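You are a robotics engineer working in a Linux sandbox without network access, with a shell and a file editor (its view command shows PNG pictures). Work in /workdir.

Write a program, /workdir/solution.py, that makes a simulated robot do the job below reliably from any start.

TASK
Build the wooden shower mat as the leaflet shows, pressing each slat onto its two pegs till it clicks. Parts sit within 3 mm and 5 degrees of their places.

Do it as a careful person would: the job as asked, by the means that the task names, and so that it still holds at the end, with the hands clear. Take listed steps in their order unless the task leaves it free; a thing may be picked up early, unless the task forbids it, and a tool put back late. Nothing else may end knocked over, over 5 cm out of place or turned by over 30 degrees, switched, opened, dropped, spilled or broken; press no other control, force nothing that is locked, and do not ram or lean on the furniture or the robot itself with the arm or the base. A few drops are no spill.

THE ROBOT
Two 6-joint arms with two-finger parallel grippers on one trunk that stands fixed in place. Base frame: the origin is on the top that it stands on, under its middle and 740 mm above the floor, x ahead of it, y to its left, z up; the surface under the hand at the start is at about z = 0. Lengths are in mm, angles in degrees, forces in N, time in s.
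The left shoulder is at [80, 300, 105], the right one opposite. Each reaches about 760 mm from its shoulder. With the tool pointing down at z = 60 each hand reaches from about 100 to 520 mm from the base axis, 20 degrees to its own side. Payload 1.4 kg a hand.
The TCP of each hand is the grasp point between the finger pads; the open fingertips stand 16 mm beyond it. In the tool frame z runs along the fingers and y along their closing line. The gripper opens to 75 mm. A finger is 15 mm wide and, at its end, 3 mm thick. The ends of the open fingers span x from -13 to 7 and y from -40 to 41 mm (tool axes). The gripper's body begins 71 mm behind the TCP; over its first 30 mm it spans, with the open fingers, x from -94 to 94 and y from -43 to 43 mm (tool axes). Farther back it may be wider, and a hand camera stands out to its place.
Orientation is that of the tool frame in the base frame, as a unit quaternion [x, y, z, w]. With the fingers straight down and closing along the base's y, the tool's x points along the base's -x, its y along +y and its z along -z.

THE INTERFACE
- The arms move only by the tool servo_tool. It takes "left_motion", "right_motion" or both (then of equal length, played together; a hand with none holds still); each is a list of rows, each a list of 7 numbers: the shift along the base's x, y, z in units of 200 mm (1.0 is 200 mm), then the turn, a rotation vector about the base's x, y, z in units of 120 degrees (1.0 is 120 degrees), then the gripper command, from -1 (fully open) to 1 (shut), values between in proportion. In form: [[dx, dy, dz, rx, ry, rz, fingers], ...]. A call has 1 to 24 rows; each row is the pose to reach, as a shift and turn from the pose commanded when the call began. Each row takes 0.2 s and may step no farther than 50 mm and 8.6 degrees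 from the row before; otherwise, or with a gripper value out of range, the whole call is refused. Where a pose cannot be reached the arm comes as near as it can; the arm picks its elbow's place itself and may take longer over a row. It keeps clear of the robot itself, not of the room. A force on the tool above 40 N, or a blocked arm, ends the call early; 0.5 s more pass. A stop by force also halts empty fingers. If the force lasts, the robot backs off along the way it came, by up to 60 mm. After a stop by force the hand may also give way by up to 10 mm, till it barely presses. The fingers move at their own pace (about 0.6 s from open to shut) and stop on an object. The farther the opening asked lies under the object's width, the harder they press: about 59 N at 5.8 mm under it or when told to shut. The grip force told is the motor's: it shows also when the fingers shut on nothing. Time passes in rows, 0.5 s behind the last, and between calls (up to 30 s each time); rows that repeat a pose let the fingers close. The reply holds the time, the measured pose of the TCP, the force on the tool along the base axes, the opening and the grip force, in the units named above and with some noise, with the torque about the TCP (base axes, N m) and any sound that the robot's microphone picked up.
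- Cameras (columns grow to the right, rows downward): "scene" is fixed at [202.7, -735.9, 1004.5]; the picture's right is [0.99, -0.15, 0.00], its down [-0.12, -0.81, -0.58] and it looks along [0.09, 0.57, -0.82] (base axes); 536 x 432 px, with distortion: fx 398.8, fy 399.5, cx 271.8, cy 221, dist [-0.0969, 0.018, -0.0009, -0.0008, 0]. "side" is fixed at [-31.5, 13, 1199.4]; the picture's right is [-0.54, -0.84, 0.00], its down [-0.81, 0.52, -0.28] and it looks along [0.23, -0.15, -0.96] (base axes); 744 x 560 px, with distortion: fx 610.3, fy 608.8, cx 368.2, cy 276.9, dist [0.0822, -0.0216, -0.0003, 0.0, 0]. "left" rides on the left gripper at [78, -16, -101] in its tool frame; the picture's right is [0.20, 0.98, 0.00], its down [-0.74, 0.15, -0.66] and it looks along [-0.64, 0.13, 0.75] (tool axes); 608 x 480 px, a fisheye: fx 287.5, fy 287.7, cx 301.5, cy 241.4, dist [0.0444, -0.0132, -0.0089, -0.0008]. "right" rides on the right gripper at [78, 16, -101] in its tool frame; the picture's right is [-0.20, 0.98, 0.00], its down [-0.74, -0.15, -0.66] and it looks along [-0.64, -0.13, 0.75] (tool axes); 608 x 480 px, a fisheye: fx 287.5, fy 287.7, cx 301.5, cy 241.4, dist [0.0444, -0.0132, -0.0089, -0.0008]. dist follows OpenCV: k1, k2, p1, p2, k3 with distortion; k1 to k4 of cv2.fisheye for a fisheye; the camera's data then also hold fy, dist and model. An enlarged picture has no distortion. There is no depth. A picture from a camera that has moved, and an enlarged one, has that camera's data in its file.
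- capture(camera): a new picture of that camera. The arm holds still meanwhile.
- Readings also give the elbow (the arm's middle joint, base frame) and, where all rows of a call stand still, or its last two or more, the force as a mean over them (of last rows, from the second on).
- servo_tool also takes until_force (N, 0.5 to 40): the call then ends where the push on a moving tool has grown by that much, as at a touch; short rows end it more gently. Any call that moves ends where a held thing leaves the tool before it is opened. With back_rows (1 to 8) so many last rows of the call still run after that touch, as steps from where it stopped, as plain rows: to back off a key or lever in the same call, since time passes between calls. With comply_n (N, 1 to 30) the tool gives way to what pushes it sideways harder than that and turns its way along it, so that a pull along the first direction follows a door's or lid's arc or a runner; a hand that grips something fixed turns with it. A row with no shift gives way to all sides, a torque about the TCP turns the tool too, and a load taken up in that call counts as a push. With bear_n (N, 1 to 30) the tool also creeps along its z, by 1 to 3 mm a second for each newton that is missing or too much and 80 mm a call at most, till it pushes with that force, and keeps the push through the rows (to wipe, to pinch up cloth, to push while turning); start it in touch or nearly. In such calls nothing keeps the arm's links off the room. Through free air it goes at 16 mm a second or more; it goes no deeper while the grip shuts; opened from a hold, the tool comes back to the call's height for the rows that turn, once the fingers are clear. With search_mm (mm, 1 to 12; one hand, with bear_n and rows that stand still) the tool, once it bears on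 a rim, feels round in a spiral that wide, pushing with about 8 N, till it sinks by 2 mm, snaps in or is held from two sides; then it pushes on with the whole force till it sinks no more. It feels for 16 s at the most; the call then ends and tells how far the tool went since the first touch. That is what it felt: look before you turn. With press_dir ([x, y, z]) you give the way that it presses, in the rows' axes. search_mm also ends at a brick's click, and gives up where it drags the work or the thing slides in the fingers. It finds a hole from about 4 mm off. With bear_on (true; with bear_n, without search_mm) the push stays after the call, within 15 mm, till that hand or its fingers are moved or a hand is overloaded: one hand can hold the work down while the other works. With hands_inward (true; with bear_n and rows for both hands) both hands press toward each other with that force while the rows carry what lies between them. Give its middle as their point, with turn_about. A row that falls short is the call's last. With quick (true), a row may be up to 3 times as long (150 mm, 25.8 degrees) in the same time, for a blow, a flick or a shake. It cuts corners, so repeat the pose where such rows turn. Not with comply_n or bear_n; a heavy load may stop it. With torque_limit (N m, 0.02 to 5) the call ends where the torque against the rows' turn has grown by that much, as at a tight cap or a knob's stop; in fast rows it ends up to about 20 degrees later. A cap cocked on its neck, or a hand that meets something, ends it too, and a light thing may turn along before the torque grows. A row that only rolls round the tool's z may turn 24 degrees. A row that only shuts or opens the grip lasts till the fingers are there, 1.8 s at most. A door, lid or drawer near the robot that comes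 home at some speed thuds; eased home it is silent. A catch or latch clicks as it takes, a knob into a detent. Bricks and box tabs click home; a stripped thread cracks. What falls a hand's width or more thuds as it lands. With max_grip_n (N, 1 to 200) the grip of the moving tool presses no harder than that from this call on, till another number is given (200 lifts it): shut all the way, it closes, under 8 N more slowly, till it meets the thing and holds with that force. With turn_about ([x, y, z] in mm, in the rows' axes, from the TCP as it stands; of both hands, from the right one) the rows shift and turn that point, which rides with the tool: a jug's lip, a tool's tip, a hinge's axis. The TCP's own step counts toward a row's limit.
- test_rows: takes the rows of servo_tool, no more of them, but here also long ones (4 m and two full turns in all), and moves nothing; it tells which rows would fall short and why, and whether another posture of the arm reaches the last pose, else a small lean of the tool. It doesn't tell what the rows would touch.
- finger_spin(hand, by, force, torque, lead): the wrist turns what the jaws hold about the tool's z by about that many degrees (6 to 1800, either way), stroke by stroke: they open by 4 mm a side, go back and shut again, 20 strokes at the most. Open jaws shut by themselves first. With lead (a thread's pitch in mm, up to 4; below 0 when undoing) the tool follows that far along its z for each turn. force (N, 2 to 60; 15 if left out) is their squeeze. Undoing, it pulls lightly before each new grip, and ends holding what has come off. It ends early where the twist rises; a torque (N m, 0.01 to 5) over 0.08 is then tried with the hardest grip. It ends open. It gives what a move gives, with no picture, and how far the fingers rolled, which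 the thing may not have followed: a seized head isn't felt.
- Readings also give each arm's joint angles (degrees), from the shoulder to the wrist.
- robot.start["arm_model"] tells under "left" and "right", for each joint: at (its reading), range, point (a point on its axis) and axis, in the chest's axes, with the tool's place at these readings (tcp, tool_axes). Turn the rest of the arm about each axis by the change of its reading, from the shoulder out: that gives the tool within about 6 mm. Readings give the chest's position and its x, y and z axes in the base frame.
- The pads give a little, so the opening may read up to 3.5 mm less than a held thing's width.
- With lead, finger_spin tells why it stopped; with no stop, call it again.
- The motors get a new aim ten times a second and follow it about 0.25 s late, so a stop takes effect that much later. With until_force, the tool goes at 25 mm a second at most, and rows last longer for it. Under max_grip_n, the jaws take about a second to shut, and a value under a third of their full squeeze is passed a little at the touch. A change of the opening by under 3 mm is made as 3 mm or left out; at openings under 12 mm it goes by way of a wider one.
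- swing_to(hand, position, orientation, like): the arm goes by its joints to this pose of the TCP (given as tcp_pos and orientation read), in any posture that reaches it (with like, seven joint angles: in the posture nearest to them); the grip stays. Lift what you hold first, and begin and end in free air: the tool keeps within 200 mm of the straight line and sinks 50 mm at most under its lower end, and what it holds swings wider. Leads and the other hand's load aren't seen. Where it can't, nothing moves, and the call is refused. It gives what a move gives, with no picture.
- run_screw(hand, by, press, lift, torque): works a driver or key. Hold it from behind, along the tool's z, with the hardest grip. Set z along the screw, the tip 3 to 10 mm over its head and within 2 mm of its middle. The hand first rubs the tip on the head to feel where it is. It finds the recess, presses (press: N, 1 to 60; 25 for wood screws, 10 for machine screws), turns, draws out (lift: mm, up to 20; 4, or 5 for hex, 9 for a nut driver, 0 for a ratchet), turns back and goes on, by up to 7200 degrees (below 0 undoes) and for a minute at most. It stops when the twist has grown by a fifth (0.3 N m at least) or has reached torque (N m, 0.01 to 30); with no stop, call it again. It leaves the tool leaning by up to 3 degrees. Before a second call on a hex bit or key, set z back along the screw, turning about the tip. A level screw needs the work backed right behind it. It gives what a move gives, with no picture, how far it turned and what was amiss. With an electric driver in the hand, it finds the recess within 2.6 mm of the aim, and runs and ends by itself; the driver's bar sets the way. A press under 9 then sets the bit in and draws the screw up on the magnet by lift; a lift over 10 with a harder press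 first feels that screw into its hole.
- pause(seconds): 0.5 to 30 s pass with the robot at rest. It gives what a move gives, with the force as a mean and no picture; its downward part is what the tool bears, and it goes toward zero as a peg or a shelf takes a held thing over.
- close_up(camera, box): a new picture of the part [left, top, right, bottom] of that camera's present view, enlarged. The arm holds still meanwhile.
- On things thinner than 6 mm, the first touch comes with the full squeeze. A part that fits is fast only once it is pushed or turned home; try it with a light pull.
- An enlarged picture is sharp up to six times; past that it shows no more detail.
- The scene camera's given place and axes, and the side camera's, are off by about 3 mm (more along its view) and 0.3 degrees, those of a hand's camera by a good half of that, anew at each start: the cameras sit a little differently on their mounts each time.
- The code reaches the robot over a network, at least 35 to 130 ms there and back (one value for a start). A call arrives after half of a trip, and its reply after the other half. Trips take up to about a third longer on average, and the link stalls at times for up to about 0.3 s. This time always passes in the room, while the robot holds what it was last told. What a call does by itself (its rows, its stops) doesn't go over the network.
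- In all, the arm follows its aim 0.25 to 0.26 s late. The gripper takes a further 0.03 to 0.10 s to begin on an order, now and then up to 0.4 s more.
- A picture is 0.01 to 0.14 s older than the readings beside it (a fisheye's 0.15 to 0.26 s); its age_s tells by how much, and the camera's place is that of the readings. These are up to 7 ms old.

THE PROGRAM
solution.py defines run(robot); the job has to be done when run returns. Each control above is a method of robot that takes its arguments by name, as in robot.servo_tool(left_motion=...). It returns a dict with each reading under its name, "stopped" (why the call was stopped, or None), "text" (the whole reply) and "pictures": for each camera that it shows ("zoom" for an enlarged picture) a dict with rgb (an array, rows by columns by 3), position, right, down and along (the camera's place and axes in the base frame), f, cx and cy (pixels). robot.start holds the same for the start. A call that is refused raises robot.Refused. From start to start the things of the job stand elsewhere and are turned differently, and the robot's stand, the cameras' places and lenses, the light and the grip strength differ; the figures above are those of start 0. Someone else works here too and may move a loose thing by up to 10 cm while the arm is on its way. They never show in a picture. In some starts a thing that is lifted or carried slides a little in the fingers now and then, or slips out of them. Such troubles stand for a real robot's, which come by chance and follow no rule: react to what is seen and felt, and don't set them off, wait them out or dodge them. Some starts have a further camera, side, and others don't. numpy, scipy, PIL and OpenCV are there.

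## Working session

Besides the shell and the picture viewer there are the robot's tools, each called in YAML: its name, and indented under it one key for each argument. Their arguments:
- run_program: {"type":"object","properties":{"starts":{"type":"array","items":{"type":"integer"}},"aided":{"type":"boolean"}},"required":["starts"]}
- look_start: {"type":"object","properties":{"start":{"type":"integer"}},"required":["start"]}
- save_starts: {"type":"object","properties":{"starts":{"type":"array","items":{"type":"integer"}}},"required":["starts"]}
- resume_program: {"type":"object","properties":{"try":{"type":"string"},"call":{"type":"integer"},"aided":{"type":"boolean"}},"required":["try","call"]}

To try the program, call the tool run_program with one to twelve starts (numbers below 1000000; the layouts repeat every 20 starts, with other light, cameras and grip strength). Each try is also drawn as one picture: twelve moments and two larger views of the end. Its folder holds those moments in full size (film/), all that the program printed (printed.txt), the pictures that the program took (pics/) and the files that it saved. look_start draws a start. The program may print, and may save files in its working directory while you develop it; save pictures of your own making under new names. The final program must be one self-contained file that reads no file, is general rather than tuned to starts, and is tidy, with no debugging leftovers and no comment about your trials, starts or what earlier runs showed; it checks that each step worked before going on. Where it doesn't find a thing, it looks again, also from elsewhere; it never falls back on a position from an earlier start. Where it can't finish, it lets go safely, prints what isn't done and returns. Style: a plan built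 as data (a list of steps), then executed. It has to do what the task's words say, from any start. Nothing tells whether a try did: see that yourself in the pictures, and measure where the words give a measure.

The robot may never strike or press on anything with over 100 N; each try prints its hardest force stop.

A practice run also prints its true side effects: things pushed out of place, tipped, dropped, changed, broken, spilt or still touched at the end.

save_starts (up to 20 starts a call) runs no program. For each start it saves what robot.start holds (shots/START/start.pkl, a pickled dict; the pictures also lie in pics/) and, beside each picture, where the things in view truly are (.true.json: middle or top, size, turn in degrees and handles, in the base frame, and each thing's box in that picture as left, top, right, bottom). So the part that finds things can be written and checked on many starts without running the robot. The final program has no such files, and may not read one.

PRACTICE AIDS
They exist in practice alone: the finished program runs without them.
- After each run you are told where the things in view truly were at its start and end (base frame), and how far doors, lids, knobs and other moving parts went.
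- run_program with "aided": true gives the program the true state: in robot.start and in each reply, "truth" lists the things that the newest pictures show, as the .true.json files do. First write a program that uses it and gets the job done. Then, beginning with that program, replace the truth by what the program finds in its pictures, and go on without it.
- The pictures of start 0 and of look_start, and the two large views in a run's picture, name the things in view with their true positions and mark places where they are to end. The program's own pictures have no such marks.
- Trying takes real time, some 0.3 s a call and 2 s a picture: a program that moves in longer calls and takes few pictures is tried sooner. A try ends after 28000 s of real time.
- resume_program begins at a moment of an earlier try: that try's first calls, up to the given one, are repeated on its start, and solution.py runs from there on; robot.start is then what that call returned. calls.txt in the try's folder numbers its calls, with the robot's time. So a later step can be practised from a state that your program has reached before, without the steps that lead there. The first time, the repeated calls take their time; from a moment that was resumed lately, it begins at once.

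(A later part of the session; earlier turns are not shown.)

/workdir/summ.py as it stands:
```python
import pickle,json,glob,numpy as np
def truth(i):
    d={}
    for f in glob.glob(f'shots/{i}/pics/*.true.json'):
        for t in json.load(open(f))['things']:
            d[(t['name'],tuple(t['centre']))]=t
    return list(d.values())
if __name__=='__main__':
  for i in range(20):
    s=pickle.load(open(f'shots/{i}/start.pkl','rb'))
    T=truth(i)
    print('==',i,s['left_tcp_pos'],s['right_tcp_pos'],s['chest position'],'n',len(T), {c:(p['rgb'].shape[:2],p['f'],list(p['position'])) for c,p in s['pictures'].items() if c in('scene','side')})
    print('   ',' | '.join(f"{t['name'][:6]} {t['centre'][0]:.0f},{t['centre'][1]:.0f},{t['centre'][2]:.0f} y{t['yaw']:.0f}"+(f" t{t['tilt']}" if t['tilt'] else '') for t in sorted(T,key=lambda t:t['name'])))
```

```bash
cd /workdir && cat t23.py && cat t22.py | head -40 && cat t21.py && cat t20.py && cat replay.py
```

```text
from t22 import *
import copy
W=np.array([1,1,1,3,3,3])
def shifted(C,s):
    B=copy.copy(C); B.points=C.points+s; B.tool=pose(s)@C.tool; return B
def feats(C,q,P):
    T,J=C.jacobian(q); R=T[:3,:3]
    return T,np.hstack([np.eye(6)[:,:3]*P['base'],J*P['off'],J*(q-C.rest)/60*P['scale'],np.kron(np.eye(2),R)*P['tool']])
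def gp(C,les,P):
    A=[];y=[]
    for q,T in les:
        F,X=feats(C,q,P); A.append(X*W[:,None]/P['noise']); y.append(difference(F,T)*W/P['noise'])
    A=np.vstack(A); return np.linalg.solve(A.T@A+np.eye(A.shape[1]),A.T@np.concatenate(y))
def nn(B,les,q):
    E=np.array([B.solve(T,a,margin=-20)[0]-a for a,T in les]); w=1/(0.5+np.linalg.norm((np.array([a for a,_ in les])-q)/(60,15,25,25,30,90),axis=1))**3
    return w@E/w.sum()
DATA=[]
for run in ('013_start35','013_start32','013_start29','013_start38','013_start22','013_start20'):
    st=pickle.load(open(f'runs/{run}/log.pkl','rb'))[2]; L=pickle.load(open(f'v/looks_{run}.pkl','rb'))
    for hand in('left','right'):
        DATA.append((run,Chain(st,hand),[o for o in L if o['hand']==hand and o['placed'] and 'pegs' not in o['caller']]))
def test(name,P,mode):
    far=[];nearby=[]
    for run,C,O in DATA:
        les=[]; prev=None
        for o in O:
            q=o['angles']
            if les and o['share']>0.75:
                w=gp(C,les,P); s=w[:3]*P['base']*(mode!='old'); B=shifted(C,s); isfar=norm(difference(prev['read'],o['read']))>70
                if not isfar: p=B.forward(q+B.solve(prev['true'],prev['angles'],margin=-20)[0]-prev['angles'])
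                elif mode=='gp': F,X=feats(C,q,P); p=displaced(F,X@w)
                else: p=B.forward(q+nn(B,les,q))
                (far if isfar else nearby).append(difference(p,o['true']))
            les=[l for l in les if norm(l[0]-q)>15]+[(q,o['true'])]; prev=o
    f=lambda d:(np.percentile(np.linalg.norm(np.array(d)[:,:3],axis=1),(50,90,98,100)),np.percentile(np.linalg.norm(np.array(d)[:,3:],axis=1),(50,98)))
    print(name,'far',*f(far),'near',*f(nearby))
P0=dict(base=np.array([8,3,2.]),off=1.5,scale=0.0,tool=0.0,noise=2.0)
test('old',P0,'old'); test('base nn',P0,'nn'); test('base gp',P0,'gp')
P1=dict(P0,scale=0.6,tool=np.array([1.5,1.5,1.5,.4,.4,.4]),noise=1.5)
test('full nn',P1,'nn'); test('full gp',P1,'gp')
P2=dict(P0,base=np.array([8,8,8.]))
test('iso nn',P2,'nn')
P2=dict(P0,base=np.array([10,4,3.]),noise=4.0)
test('noisy nn',P2,'nn')
from dev import *
from replay import load
np.set_printoptions(precision=2,suppress=True,linewidth=200)
def skew(p): return np.array([[0,-p[2],p[1]],[p[2],0,-p[0]],[-p[1],p[0],0]])
def design(C,o,off):
    T,J=C.jacobian(o['angles']+off); q=o['angles']
    F={}
    F['off']=J
    F['back']=J*np.clip(o['trail']/PLAY,-1,1)
    F['scale']=J*((q-C.rest)/60)
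    _,P,A=C.joints(q+off)
    pts=[(P[1]+P[2])/2,(P[2]+P[3])/2,(P[4]+T[:3,3])/2]; m=[1.0,0.8,1.0]; own=[1,2,5]
    tau=np.array([sum(np.cross(p-P[j],(0,0,-9.81*mm))@A[j] for p,mm,k in zip(pts,m,own) if k>=j)/1000 for j in range(6)])
    F['grav']=J*tau/np.array([3,3,3,1,1,1])
    R=T[:3,:3]; F['tool']=np.kron(np.eye(2),R)
    F['base']=np.block([[np.eye(3),-np.radians(skew(T[:3,3]-C.points[0]))],[np.zeros((3,3)),np.eye(3)]])
    return F,difference(T,o['true'])
if __name__=='__main__':
  W=np.array([1,1,1,3,3,3])
  for run in ('013_start35','013_start32','013_start29','013_start38','013_start22','013_start20'):
    st=pickle.load(open(f'runs/{run}/log.pkl','rb'))[2]; L=pickle.load(open(f'v/looks_{run}.pkl','rb'))
    for hand in('left','right'):
        C=Chain(st,hand); O=[o for o in L if o['hand']==hand and o['placed'] and o['share']>0.8 and o['count']>250 and 'pegs' not in o['caller']]
        if len(O)<5: continue
        off=np.mean([C.solve(o['true'],o['angles'],margin=-20)[0]-o['angles'] for o in O],0)
        D=[design(C,o,off) for o in O]; y=np.concatenate([d[1]*W for d in D]); out=[]
        for keys in (['off'],['off','back'],['off','scale'],['off','grav'],['off','tool'],['off','base'],['off','back','scale'],['off','back','grav'],['off','back','tool'],['off','back','base'],['off','back','scale','grav','tool','base']):
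            A=np.vstack([np.hstack([d[0][k] for k in keys])*W[:,None] for d in D]); x=np.linalg.solve(A.T@A+0.3*np.eye(A.shape[1]),A.T@y)
            r=(y-A@x).reshape(-1,6)/W; out.append(f"{'+'.join(k[:2] if k!='base' else 'B' for k in keys)} {np.sqrt((r[:,:3]**2).sum(1).mean()):.1f}/{np.sqrt((r[:,3:]**2).sum(1).mean()):.2f}")
        print(run[4:],hand[0],len(O),off,' '.join(out)); print('     ',*[f'{k}{x[6*i:6*i+6].round(1)}' for i,k in enumerate(keys)][1:])
"""collect (arm, read angles, true tool, quality) and look inputs from replays -> looks_RUN.pkl"""
import sys; run_name=sys.argv[1]; sys.argv=sys.argv[:1]
src=open('replay.py').read().replace("'src/","'old/src4/").replace("__name__=='__main__'","False"); exec(src)
_T['out']=open('/dev/null','w'); OUT=[]; last={}
def sh(view,fit,tag):
    if tag=='': last['fit']=fit
_T['show']=sh
ol=Job.look
def look(self,arm,doubt=4.0,unsure=()):
    before=arm.true_tool(); view,placed=ol(self,arm,doubt,unsure); f=last['fit']; b=self.bench
    OUT.append(dict(n=_T['n'],hand=arm.hand,angles=arm.angles,read=arm.tool,gap=arm.gap,before=before,true=view.tool,placed=placed,share=f.share,count=f.count,spread=f.spread,doubt=doubt,
        trail=arm.commanded()-arm.angles,held=arm.held and (arm.held.colour,arm.held.pose),grid=b.grid,seated=list(b.seated),loose=[(s.colour,s.pose,s.evidence) for s in b.loose],unsure=list(unsure),caller=sys._getframe(1).f_code.co_name+'/'+sys._getframe(2).f_code.co_name))
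    return view,placed
Job.look=look
try: run(Replay(run_name))
except End as e: print(e)
pickle.dump(OUT,open(f'v/looks_{run_name}.pkl','wb')); print(run_name,len(OUT))
"""mock run: ideal kinematics with friction, crude rendering by ray casting"""
import sys,pickle,glob,os
for f in ['src/a_geom.py','src/dbg_head.py']+sorted(glob.glob('src/[b-z]_*.py')): exec(compile(open('/workdir/'+f).read(),f,'exec'))
from summ import truth
_T['out']=open('v/mock.txt','w')
i=int(sys.argv[1]); st=pickle.load(open(f'shots/{i}/start.pkl','rb'))
class Refused(Exception): pass
class Mock:
    Refused=Refused
    def __init__(s):
        s.start=st; s.A={h:Arm(s,h) for h in('left','right')}; s.cmd={h:a.tool for h,a in s.A.items()}; s.q={h:a.angles for h,a in s.A.items()}; s.gap={h:75. for h in s.A}
    def servo_tool(s,**k):
        _T['n']+=1
        (h,rows),=[(n[:-7],v) for n,v in k.items()]; C=s.A[h].chain; prev=np.zeros(6); c0=s.cmd[h]; assert 1<=len(rows)<=24
        for r in rows:
            d=np.array(r[:6])*(200,200,200,120,120,120)
            assert norm(d[:3]-prev[:3])<=50 and norm(turn_vector(turn(d[3:])@turn(prev[3:]).T))<=8.6,(d,prev); prev=d
            s.cmd[h]=displaced(c0,d); qc=C.solve(s.cmd[h],s.q[h],margin=-5)[0]
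            s.q[h]=np.clip(s.q[h],qc-PLAY,qc+PLAY); s.gap[h]=37.5*(1-r[6])
        if s.gap[h]<1: s.gap[h]=39.
        r={'stopped':None,'text':'','pictures':{}}
        for h in s.A:
            T=s.A[h].chain.forward(s.q[h]); a=np.array(st[h+'_joint angles']); a[s.A[h].chain.used]=s.q[h]
            r.update({h+'_tcp_pos':T[:3,3],h+'_orientation':Rotation.from_matrix(T[:3,:3]).as_quat(),h+'_finger_gap':s.gap[h],h+'_ft_force':[0,0,0],h+'_joint angles':a})
        return r
R=Mock(); J=Job(R); B=J.bench; T=truth(i)
B.grid=flat_pose(*[t for t in T if 'grid' in t['name']][0]['centre'][:2],0)
for t in T:
    if 'slat' in t['name']:
        P=resting_poses(flat_pose(*t['centre'],t['yaw']),[moved(B.grid,board_model())])
        B.loose.append(Slat(t['name'].split()[0],min(P,key=lambda p:abs(tilt_of(p)-t['tilt'])),100))
class V: pass
def look(arm,doubt=4,unsure=()):
    v=V(); v.tool=arm.true_tool(); return v,True
J.look=look; J.survey=lambda:None; J.look_round=lambda *a:None; J.track=lambda *a:None
J.measure=lambda arm,view:view.tool@arm.held.pose
J.inspect=lambda arm,c,p:Slat(c,p,100)
ob=Arm.bear
def bear(s,a,f,pace=6.):
    ob(s,a,f,pace)
    if f>=24: s.heard+='snap'
Arm.bear=bear
for k in range(2):
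    print(J.attempt(PLAN[k:4]),_T['n'])
a=J.arms[0]; a.adrift=True; J.recover(); print(_T['n'])
g=J.choose(PLAN[2:4],collections.Counter()); J.fetch(g,PLAN[2],collections.Counter()); J.recover(); J.finish(); print(_T['n'])
"""python replay.py RUN [first last]: run the present source on the logged replies; draws fits of calls first..last into v/r/"""
import sys,pickle,glob,os,shutil
for f in ['src/a_geom.py','src/dbg_head.py']+sorted(glob.glob('src/[b-z]_*.py')): exec(compile(open('/workdir/'+f).read(),f,'exec'))
src=open('/workdir/dev.py').read(); exec(src[src.index('def draw'):src.index('def handviews')])
def unpack(r):
    r=dict(r); r['pictures']={c:dict(p,rgb=cv2.imdecode(p['rgb'],1)) for c,p in r['pictures'].items()}; return r
def load(run):
    f=open(f'/workdir/runs/{run}/log.pkl','rb'); L=[]
    try:
        while True: L.append(pickle.load(f))
    except EOFError: pass
    return L[0] if isinstance(L[0],list) else L
class Refused(Exception): pass
class End(BaseException): pass
class Replay:
    Refused=Refused
    def __init__(s,run,last=10**9): s.log=load(run); s.start=unpack(s.log[0][2]); s.last=last
    def __getattr__(s,n):
        def f(**k):
            _T['n']+=1
            if _T['n']>min(s.last,len(s.log)-1): raise End('end')
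            m,_,r=s.log[_T['n']]
            if m!=n: raise End(f'diverged at {_T["n"]}: {n} / {m}')
            if isinstance(r,str): raise Refused(r)
            return unpack(r)
        return f
if __name__=='__main__':
    first,last=(int(a) for a in sys.argv[2:4]) if len(sys.argv)>2 else (10**9,10**9)
    shutil.rmtree('v/r',ignore_errors=True); os.makedirs('v/r')
    def sh(view,fit,tag):
        if _T['n']>=first: cv2.imwrite(f"v/r/{_T['n']}{tag}.png",draw(view,fit))
    _T['show']=sh; _T['out']=open('v/replay.txt','w')
    try: run(Replay(sys.argv[1],last))
    except End as e: print(e)
```

```bash
cd /workdir && ./tr.sh 013_start35 013_start38 013_start29 && grep -v '  send\|    step' runs/013_start35/trace.txt | cut -c1-260 | head -90
```

```text
== 013_start35
24 l(0,8)58 ag 0.8 P(0,-0,2) F20 17 snap I(0.86,0.4,0.2) cre 0
 NP53 !! 53 the slat is not where it was seen
 NP56 NP59 !! 59 the slat is not where it was seen
 NP62 !! 62 no cream slat is within reach
 NP64 !! 64 no cream slat is within reach
 NP66 !! 66 no cream slat is within reach
 NP68 !! 68 no cream slat is within reach
 NP70 !! 70 no cream slat is within reach
 NP72 !! 72 no cream slat is within reach
 NP74 !! 74 no cream slat is within reach
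 NP76 !! 76 no cream slat is within reach
 78 real 272 cpu 44 {'servo_tool': array([ 51. , 195.1]), 'capture': array([21. , 25.9]), 'close_up': array([6. , 6.7])}
== 013_start38
52 l(0,15)58 agg 7.1 0.8 P(-0,-0,3) F24 17 snap I(0.86,1.1,1.7) cre 0
87 l(0,8)58 ag 0.7 P(0,-0,2) F24 19 snap I(0.98,0.1,0.1) cre 1
121 r(0,0)58 ag 1.8 0.6 P(-1,0,1) F16 12 snap I(0.99,0.3,0.5) cre 2
156 r(0,8)58 ag 1.6 1.5 0.2 P(0,0,2) F16 14 snap I(0.85,0.3,0.5) cre 3
193 r(0,15)58 ag 2.1 0.8 P(0,0,2) F16 15 snap I(0.99,0.4,0.6) ora 3
226 r(0,8)58 ag 0.4 P(0,-0,2) F24 17 snap I(0.98,1.0,2.0) ora 2
260 l(26,-8)58 ag 1.1 P(0,0,3) F24 21 snap I(0.97,0.2,1.8) ora 1
292 l(0,8)58 ag 10.5 0.6 P(-0,-1,3) F28 22 snap I(0.94,1.4,4.1) ora 0
328 l(0,8)58 ag H338(110,0.98:6,-1,-1) H340(94,0.91:0,2,4) 7.5 1.1 P(-1,-0,2) F24 22 snap I(0.9,0.9,1.1) bro 0
364 l(0,0)58 ag 2.7 2.4 1.7 1.3 P(1,1,3) F16 14 snap I(0.95,0.4,0.2) bro 1
406 r(0,8)58 ag 1.0 P(-1,1,3) F28 22 snap I(0.92,0.6,2.5) bro 2
438 r(13,-15)58 ag 1.2 H461(78,0.98:7,-2,-4) 6.4 H464(102,0.94:-5,3,2) 4.0 2.3 P(-2,-1,9) 0.8 P(2,-1,1) F28 20 snap I(0.98,1.6,-1.9) bro 3
 487 real 1462 cpu 106 {'servo_tool': array([ 356. , 1198.5]), 'capture': array([119. , 142.6]), 'close_up': array([12. , 14.5])}
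== 013_start29
24 l(0,15)58 ag 2.1 1.7 0.3 P(-0,1,2) F24 18 snap I(0.99,0.7,1.2) cre 0
63 l(0,15)52 ag NP75 1.2 0.1 P(-0,0,2) F28 21 snap I(1.0,0.1,0.0) cre 1
99 r(0,0)58 ag 2.1 0.4 P(-0,0,1) F20 15 snap I(1.0,0.2,-0.1) cre 2
129 r(0,8)58 ag 1.6 0.7 P(-0,-0,3) F20 12 snap I(0.93,0.4,0.9) cre 3
166 r(0,8)58 ag 0.8 P(0,0,1) F16 16 snap I(0.99,0.4,0.9) ora 3
193 r(0,0)58 ag 0.7 P(-1,-1,3) F28 19 snap I(0.98,0.6,1.1) ora 2
229 l(0,8)58 ag 1.7 0.3 P(-3,0,8) 1.5 2.0 0.9 P(-1,0,2) F24 19 snap I(0.94,0.1,1.2) ora 1
282 l(0,15)58 ag 1.7 1.0 P(-0,1,2) F28 20 snap I(0.93,0.8,1.9) ora 0
315 l(0,15)58 ag 0.9 P(1,-1,3) F16 15 snap I(0.98,0.4,-0.0) bro 0
343 r(13,15)58 ag 2.0 1.5 1.7 0.4 P(1,-1,2) F16 16 snap I(0.97,1.2,0.5) bro 1
385 l(26,-23)58 ag 1.3 0.2 P(-0,0,2) F28 21 snap I(0.92,0.5,1.8) bro 2
426 r(0,22)58 ag 1.7 0.4 P(0,1,3) F16 16 snap I(0.9,0.5,-0.6) bro 3
 462 real 1417 cpu 64 {'servo_tool': array([ 342. , 1202.5]), 'capture': array([114. , 139.2]), 'close_up': array([6. , 6.9])}
   0 cwd /workdir/runs/013_start35
   7 grid by scene (array([371. , 106.6,   0. ]), np.float64(-0.24630357593621957))
  10 grid by side (array([370. , 105.4,  -0. ]), np.float64(0.2378672777359225))
  10   loose b 452,321,19 y0 t2 e356 | b 289,396,20 y0 t2 e301 | c 289,320,20 y180 t2 e376 | c 522,529,21 y98 t1 e201 | o 528,402,19 y176 t2 e289 | o 288,501,19 y46 t1 e274
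  10   loose b 317,-287,19 y18 t2 e209 | b 454,-186,20 y0 t0 e323 | b 452,321,19 y0 t2 e356 | b 289,396,20 y0 t2 e301 | c 454,-109,19 y0 t1 e266 | c 289,320,20 y180 t2 e376 | c 522,529,21 y98 t1 e201 | o 492,-259,19 y163 t2 e303 | o 291,-110,20 y1 t0 e231 | o 
  10   loose b 317,-287,19 y18 t2 e209 | b 454,-186,20 y0 t0 e323 | b 452,321,19 y0 t2 e356 | b 289,396,20 y0 t2 e301 | c 454,-109,19 y0 t1 e266 | c 289,320,20 y180 t2 e376 | c 522,529,21 y98 t1 e201 | o 492,-259,19 y163 t2 e303 | o 291,-110,20 y1 t0 e231 | o 
  10   on top cream b 317,-287,19 y18 t2 e209 | b 454,-186,20 y0 t0 e323 | b 452,321,19 y0 t2 e356 | b 289,396,20 y0 t2 e301 | c 454,-109,19 y0 t1 e266 | c 289,320,20 y180 t2 e376 | c 522,529,21 y98 t1 e201 | o 492,-259,19 y163 t2 e303 | o 291,-110,20 y1 t0 e2
  10   on top cream b 317,-287,19 y18 t2 e209 | b 454,-186,20 y0 t0 e323 | b 452,321,19 y0 t2 e356 | b 289,396,20 y0 t2 e301 | c 236,-181,19 y13 t1 e133 | c 454,-109,19 y0 t1 e266 | c 289,320,20 y180 t2 e376 | c 522,529,21 y98 t1 e201 | o 492,-259,19 y163 t2 e
  13   look left c13 1859 0.73 [-4.  -6.8  2.7 -4.  -4.1  2.8] spread [0.2 0.2 0.1 0.1 0.1 0. ] 
  19   look right c19 2164 0.93 [ 1.2 -3.9  0.6 -0.5  0.4  3.8] spread [0.2 0.1 0.1 0.  0.1 0. ] 
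  24   look left c24 1658 0.92 [-1.3 10.   5.1  0.  -0.2  0.1] spread [0.1 0.1 0.1 0.  0.1 0. ] 
  24   loose b 317,-287,19 y18 t2 e209 | b 454,-186,20 y0 t0 e323 | b 453,321,19 y0 t1 e149 | b 289,397,18 y180 t1 e128 | c 236,-181,19 y13 t1 e133 | c 454,-109,19 y0 t1 e266 | c 289,320,19 y0 t0 e190 | c 181,432,14 y90 t16 e55 | c 522,529,21 y98 t1 e201 | o 4
  24 grasp left (0, 8) 58 1.4 [289.3 320.3  19.2] middle []
  28   look left c28 1207 0.96 [ 0.1 -2.6 -1.1 -0.4 -0.2 -0.1] spread [0.1 0.1 0.1 0.  0.1 0. ] 
  28   track 176 1.0 [ 0.1  0.  -0.4  0.2  0.  -0. ] spread [0.3 0.2 0.6 1.6 0.5 0.1]
  28 at 20 [-0.4 -2.9 -0.  -0.6 -0.6 -0.3]
  32   look left c32 970 0.96 [-0.  -0.1 -0.9 -0.  -0.1 -0.1] spread [0.1 0.1 0.1 0.  0.1 0. ] 
  32   track 175 1.0 [ 0.1  0.  -0.3  0.3 -0.   0.1] spread [0.2 0.2 0.5 1.4 0.4 0.1]
  32 at 0 [ 0.1 -0.2 -0.5 -0.2 -0.1 -0.2]
  35   look left c35 1135 0.94 [ 0.5  0.5  0.8  0.4 -0.1 -0. ] spread [0.1 0.1 0.1 0.  0.1 0. ] 
  35   held 144 1.0 [-0.  -1.1  0.1 -0.  -0.  -0. ] still 1.0
  37   look left c37 1277 0.92 [ -7.4  -0.7 -16.8   0.    0.4  -0.1] spread [0.1 0.1 0.1 0.  0.1 0. ] 
  37   held 80 0.94 [-0.2  0.4 -0.5  0.  -0.2  0. ] still 0.94
  42   look left c42 1134 0.92 [ 0.7  0.2  0.3  0.4 -0.   0. ] spread [0.1 0.1 0.1 0.  0.1 0. ] 
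  42   held 88 0.94 [-0.  -0.1 -0.2  0.  -0.4 -0.1] still 0.94
  42 steer 14 [ 0.8  0.2  1.   1.4 -1.   0.1]
  44   look left c44 1050 0.92 [-0.2 -0.9 -0.8 -0.2  0.  -0.1] spread [0.1 0.1 0.1 0.  0.1 0. ] 
  44   held 104 0.93 [-0.   0.1 -0.4  0.  -0.2  0.1] still 0.93
  44 on pegs [ 0.1 -0.4  1.6  1.6  0.1 -0.2] 
  46 pressed 20 17 snap
  51   look left c51 1270 0.9 [-2.4 -0.7 -1.1 -0.1 -0.  -0.1] spread [0.1 0.1 0.1 0.  0.1 0. ] 
  51 inspect 150 0.86 [-0.1 -0.4  0.2  0.4 -0.6  0.1] cream
  51 DONE Step(colour='cream', quarter=0, across=26)
  53   look left c53 143 0.51 [ 1.3  2.2 -6.3  2.6  1.4 -1.5] spread [0.7 0.6 0.8 0.3 0.3 0.2] NOT PLACED
  53   loose b 317,-287,19 y18 t2 e209 | b 454,-186,20 y0 t0 e323 | b 453,321,19 y0 t1 e149 | b 296,382,21 y0 t1 e100 | c 236,-181,19 y13 t1 e133 | c 454,-109,19 y0 t1 e266 | c 181,432,14 y90 t16 e55 | c 536,527,25 y98 t19 e76 | o 492,-259,19 y163 t2 e303 | o 
  53 SETBACK the slat is not where it was seen
  56   look left c56 168 0.46 [ 5.7  6.9 -5.9 -3.8  2.5 -2.3] spread [0.6 0.5 0.9 0.3 0.3 0.2] NOT PLACED
  56   loose b 317,-287,19 y18 t2 e209 | b 454,-186,20 y0 t0 e323 | b 453,321,19 y0 t1 e149 | b 338,381,20 y0 t0 e61 | c 236,-181,19 y13 t1 e133 | c 454,-109,19 y0 t1 e266 | c 181,432,14 y90 t16 e55 | c 534,525,24 y99 t21 e71 | o 492,-259,19 y163 t2 e303 | o 2
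  59   look left c59 199 0.34 [-16.6   1.3   7.8   4.   -1.4   0.8] spread [0.5 1.3 2.8 0.5 0.4 0.2] NOT PLACED
  59   gone orange [288.3 504.7  16.6]
  59   loose b 317,-287,19 y18 t2 e209 | b 454,-186,20 y0 t0 e323 | b 453,321,19 y0 t1 e149 | b 305,372,16 y1 t1 e197 | c 236,-181,19 y13 t1 e133 | c 454,-109,19 y0 t1 e266 | c 534,525,24 y99 t21 e71 | o 492,-259,19 y163 t2 e303 | o 291,-110,20 y1 t0 e231 | o 
  59 SETBACK the slat is not where it was seen
  62   look left c62 190 0.39 [-1.7  0.5 -4.2 -0.6 -2.3  1. ] spread [0.5 1.  1.3 0.4 0.3 0.2] NOT PLACED
  62   loose b 317,-287,19 y18 t2 e209 | b 454,-186,20 y0 t0 e323 | b 453,321,19 y0 t1 e149 | b 303,370,16 y0 t2 e183 | c 236,-181,19 y13 t1 e133 | c 454,-109,19 y0 t1 e266 | c 534,525,24 y99 t21 e71 | o 492,-259,19 y163 t2 e303 | o 291,-110,20 y1 t0 e231 | o 
  62 SETBACK no cream slat is within reach
  64   look left c64 214 0.39 [-18.5  -5.1  32.9   5.4   1.7   1.1] spread [0.4 1.1 1.2 0.4 0.2 0.2] NOT PLACED
  64   loose b 317,-287,19 y18 t2 e209 | b 454,-186,20 y0 t0 e323 | b 453,321,19 y0 t1 e149 | b 302,370,17 y0 t1 e137 | c 236,-181,19 y13 t1 e133 | c 454,-109,19 y0 t1 e266 | c 534,525,24 y99 t21 e71 | o 492,-259,19 y163 t2 e303 | o 291,-110,20 y1 t0 e231 | o 
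  64 SETBACK no cream slat is within reach
  66   look left c66 150 0.34 [-17.7  -1.6  -2.    0.8  -2.8   0.6] spread [0.4 1.4 1.6 0.5 0.3 0.2] NOT PLACED
  66   loose b 317,-287,19 y18 t2 e209 | b 454,-186,20 y0 t0 e323 | b 453,321,19 y0 t1 e149 | b 303,370,17 y0 t1 e150 | c 236,-181,19 y13 t1 e133 | c 454,-109,19 y0 t1 e266 | c 534,525,24 y99 t21 e71 | o 492,-259,19 y163 t2 e303 | o 291,-110,20 y1 t0 e231 | o 
  66 SETBACK no cream slat is within reach
  68   look left c68 154 0.36 [-18.2   1.5   2.5  -0.1  -2.3   0.3] spread [0.4 1.7 3.  0.5 0.5 0.3] NOT PLACED
  68   loose b 317,-287,19 y18 t2 e209 | b 454,-186,20 y0 t0 e323 | b 453,321,19 y0 t1 e149 | b 303,370,17 y0 t1 e146 | c 236,-181,19 y13 t1 e133 | c 454,-109,19 y0 t1 e266 | c 534,525,24 y99 t21 e71 | o 492,-259,19 y163 t2 e303 | o 291,-110,20 y1 t0 e231 | o 
  68 SETBACK no cream slat is within reach
  70   look left c70 142 0.34 [-14.6   4.5   4.   -1.5  -0.1  -0.2] spread [0.4 2.1 4.7 0.6 0.7 0.3] NOT PLACED
  70   loose b 317,-287,19 y18 t2 e209 | b 454,-186,20 y0 t0 e323 | b 453,321,19 y0 t1 e149 | b 304,370,16 y0 t1 e197 | c 236,-181,19 y13 t1 e133 | c 454,-109,19 y0 t1 e266 | c 534,525,24 y99 t21 e71 | o 492,-259,19 y163 t2 e303 | o 291,-110,20 y1 t0 e231 | o 
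  70 SETBACK no cream slat is within reach
  72   look left c72 185 0.39 [-15.    1.7   6.7   0.3  -0.1  -0.2] spread [0.4 1.4 1.6 0.5 0.2 0.2] NOT PLACED
  72   loose b 317,-287,19 y18 t2 e209 | b 454,-186,20 y0 t0 e323 | b 453,321,19 y0 t1 e149 | b 303,370,16 y0 t1 e192 | c 236,-181,19 y13 t1 e133 | c 454,-109,19 y0 t1 e266 | c 534,525,24 y99 t21 e71 | o 492,-259,19 y163 t2 e303 | o 291,-110,20 y1 t0 e231 | o 
  72 SETBACK no cream slat is within reach
  74   look left c74 152 0.36 [-18.3   4.5   0.   -1.1  -2.8  -0.2] spread [0.4 1.6 1.9 0.5 0.4 0.3] NOT PLACED
  74   loose b 317,-287,19 y18 t2 e209 | b 454,-186,20 y0 t0 e323 | b 453,321,19 y0 t1 e149 | b 302,371,17 y0 t1 e129 | c 236,-181,19 y13 t1 e133 | c 454,-109,19 y0 t1 e266 | c 534,525,24 y99 t21 e71 | o 492,-259,19 y163 t2 e303 | o 291,-110,20 y1 t0 e231 | o 
  74 SETBACK no cream slat is within reach
  76   look left c76 145 0.33 [-17.8  -1.1  -1.5   0.6  -2.7   0.5] spread [0.4 1.3 1.6 0.5 0.3 0.2] NOT PLACED
  76   loose b 317,-287,19 y18 t2 e209 | b 454,-186,20 y0 t0 e323 | b 453,321,19 y0 t1 e149 | b 303,370,17 y0 t1 e137 | c 236,-181,19 y13 t1 e133 | c 454,-109,19 y0 t1 e266 | c 534,525,24 y99 t21 e71 | o 492,-259,19 y163 t2 e303 | o 291,-110,20 y1 t0 e231 | o 
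  76 SETBACK no cream slat is within reach
  78 real 272 cpu 44 {'servo_tool': array([ 51. , 195.1]), 'capture': array([21. , 25.9]), 'close_up': array([6. , 6.7])}
```

```bash
cd /workdir && cat t17.py && grep -n "chain" src/*.py | grep -v "^src/exp" | cut -c1-190
```

```text
"""regression of survey + hand views on the 008/009 logs: python t17.py SRCDIR"""
import sys,pickle,glob,time,types
D=sys.argv[1]
for f in sorted(glob.glob(f'/workdir/{D}/[a-z]_*.py')): exec(compile(open(f).read(),f,'exec'))
trace=show=lambda *a:None
PICTURE=lambda:''
from summ import truth
np.set_printoptions(precision=1,suppress=True,linewidth=170)
LOGS={int(p.split('start')[1].split('/')[0]):p for p in glob.glob('runs/00[89]_start*/log.pkl')}
def report(tag,F,T):
    seen=set(); out=[]; errs=[]
    for s in F:
        t=min(T,key=lambda t:norm(np.array(t['centre'][:2])-s.pose[:2,3])); d=s.pose[:3,3]-t['centre']
        if norm(d)<30: seen.add(tuple(t['centre']))
        if norm(d)>8 or s.colour not in t['name']: out.append(f"{s.colour[0]}/{t['name'][0]}{d.round(0)}e{s.evidence:.0f}")
        else: errs.append(d)
    print(tag,len(seen),'mean',np.mean(errs,0),'sd',np.std(errs,0),' '.join(out))
for i in sorted(LOGS):
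    log=pickle.load(open(LOGS[i],'rb')); st=log[0][2]; cu=[r for n,k,r in log if n=='close_up']
    g=[t for t in truth(i) if 'grid' in t['name']][0]['centre']; T=[t for t in truth(i) if 'slat' in t['name']]
    rb=types.SimpleNamespace(start=st,close_up=lambda **k:cu.pop(0)); J=Job(rb)
    for n,k,r in log:
        if n=='close_up': break
        if n=='servo_tool':
            for a in J.arms: a.read(r)
    J.survey(); report(f'{i} grid {J.bench.grid[:2,3]-g[:2]}',J.bench.loose,T)
    for A in J.arms:
        last=None; H=[]
        for n,k,r in log:
            if A.hand+'_tcp_pos' in r: last=r
            if n=='capture' and k['camera']==A.hand: H.append((last,r))
        sh=[]
        for j,(last,r) in enumerate(H[::-1]):
            A.read(last); A.error=A.expected_error(A.angles); rb.capture=lambda **k:r
            trace=lambda *a:sh.append(f'{a[3]}/{a[4]}') if a[0]=='  look' else None
            if j==0: J.sight(A,12)
            else: J.look_round(A)
        print('   ',A.hand,*sh,end='')
    report('\n    hands',J.bench.loose,T)
src/c_arm.py:31:        self.chain = Chain(robot.start, hand)
src/c_arm.py:48:        self.angles = self.chain.solve(self.tool, np.array(reply[self.hand + "_joint angles"])[self.chain.used],
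src/c_arm.py:53:        self.error = self.chain.solve(true_tool, self.angles + self.error, margin=-20)[0] - self.angles
src/c_arm.py:65:        return self.chain.forward(self.angles + self.error)
src/c_arm.py:69:        angles = self.chain.facing(target)
src/c_arm.py:71:            angles, miss = self.chain.solve(target, angles, self.expected_error(angles), 2.0)
src/c_arm.py:83:        tool, points, _ = self.chain.joints(self.angles + self.error)
src/c_arm.py:97:        trace('  send', self.hand, len(poses), 'cmd-q', self.chain.solve(poses[-1], self.angles, margin=-5)[0] - self.angles, 'F', reply[self.hand + '_ft_force'], 'gap', self
src/c_arm.py:128:            end = np.clip(end, self.chain.limits[:, 0] + 0.3, self.chain.limits[:, 1] - 0.3)
src/c_arm.py:129:            dense = [self.chain.forward(angles) for angles in np.linspace(start, end, 9)]
src/c_arm.py:133:            poses += [self.chain.forward(angles) for angles in np.linspace(start, end, count + 1)[1:]]
src/c_arm.py:144:        self.command = self.chain.forward(self.commanded() - np.mean(trails, axis=0) + self.sag)
src/c_arm.py:160:        jacobian = self.chain.jacobian(self.angles + self.error)[1] / SLACK[:, None]
src/c_arm.py:161:        miss = jacobian @ (self.chain.solve(target, self.angles, self.error, 1.0)[0] - self.angles)
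src/c_arm.py:187:            tool = self.chain.forward(angles + error)
src/c_arm.py:190:            way.append(self.chain.solve(pose(shift) @ tool, angles, error, 2.0)[0])
src/c_arm.py:198:        return self.chain.solve(self.command, self.angles, margin=-5)[0]
src/c_arm.py:202:        return np.degrees(self.chain.jacobian(angles + self.error)[1][2]) / 1000
src/e_plan.py:19:    outward = (tool[:3, 3] - arm.chain.points[0]) * (1, 1, 0)
src/e_plan.py:23:    from_base = min(np.linalg.norm(body[:, :2] - arm.chain.points[0, :2], axis=1).min(), norm(outward) - 66)
src/e_plan.py:24:    if from_base < 76 or body[:, 2].min() < 42 or norm(tool[:2, 3] - arm.chain.points[0, :2] * (1, -1)) < 260:
src/e_plan.py:29:    room = np.abs(arm.chain.limits - angles[:, None]).min(1) / (5, 5, 14, 6, 5, 5)
src/e_plan.py:46:    if norm(slat.pose[:2, 3] - arm.chain.points[0, :2]) > 680:
src/f_work.py:280:        arc = arm.chain.forward(arm.angles + arm.error - arm.dip(5)) @ inverse(arm.true_tool())
src/f_work.py:293:            home = arm.chain.solve(place @ inverse(arm.held.pose), arm.angles, arm.error, 1.0)[0]
```

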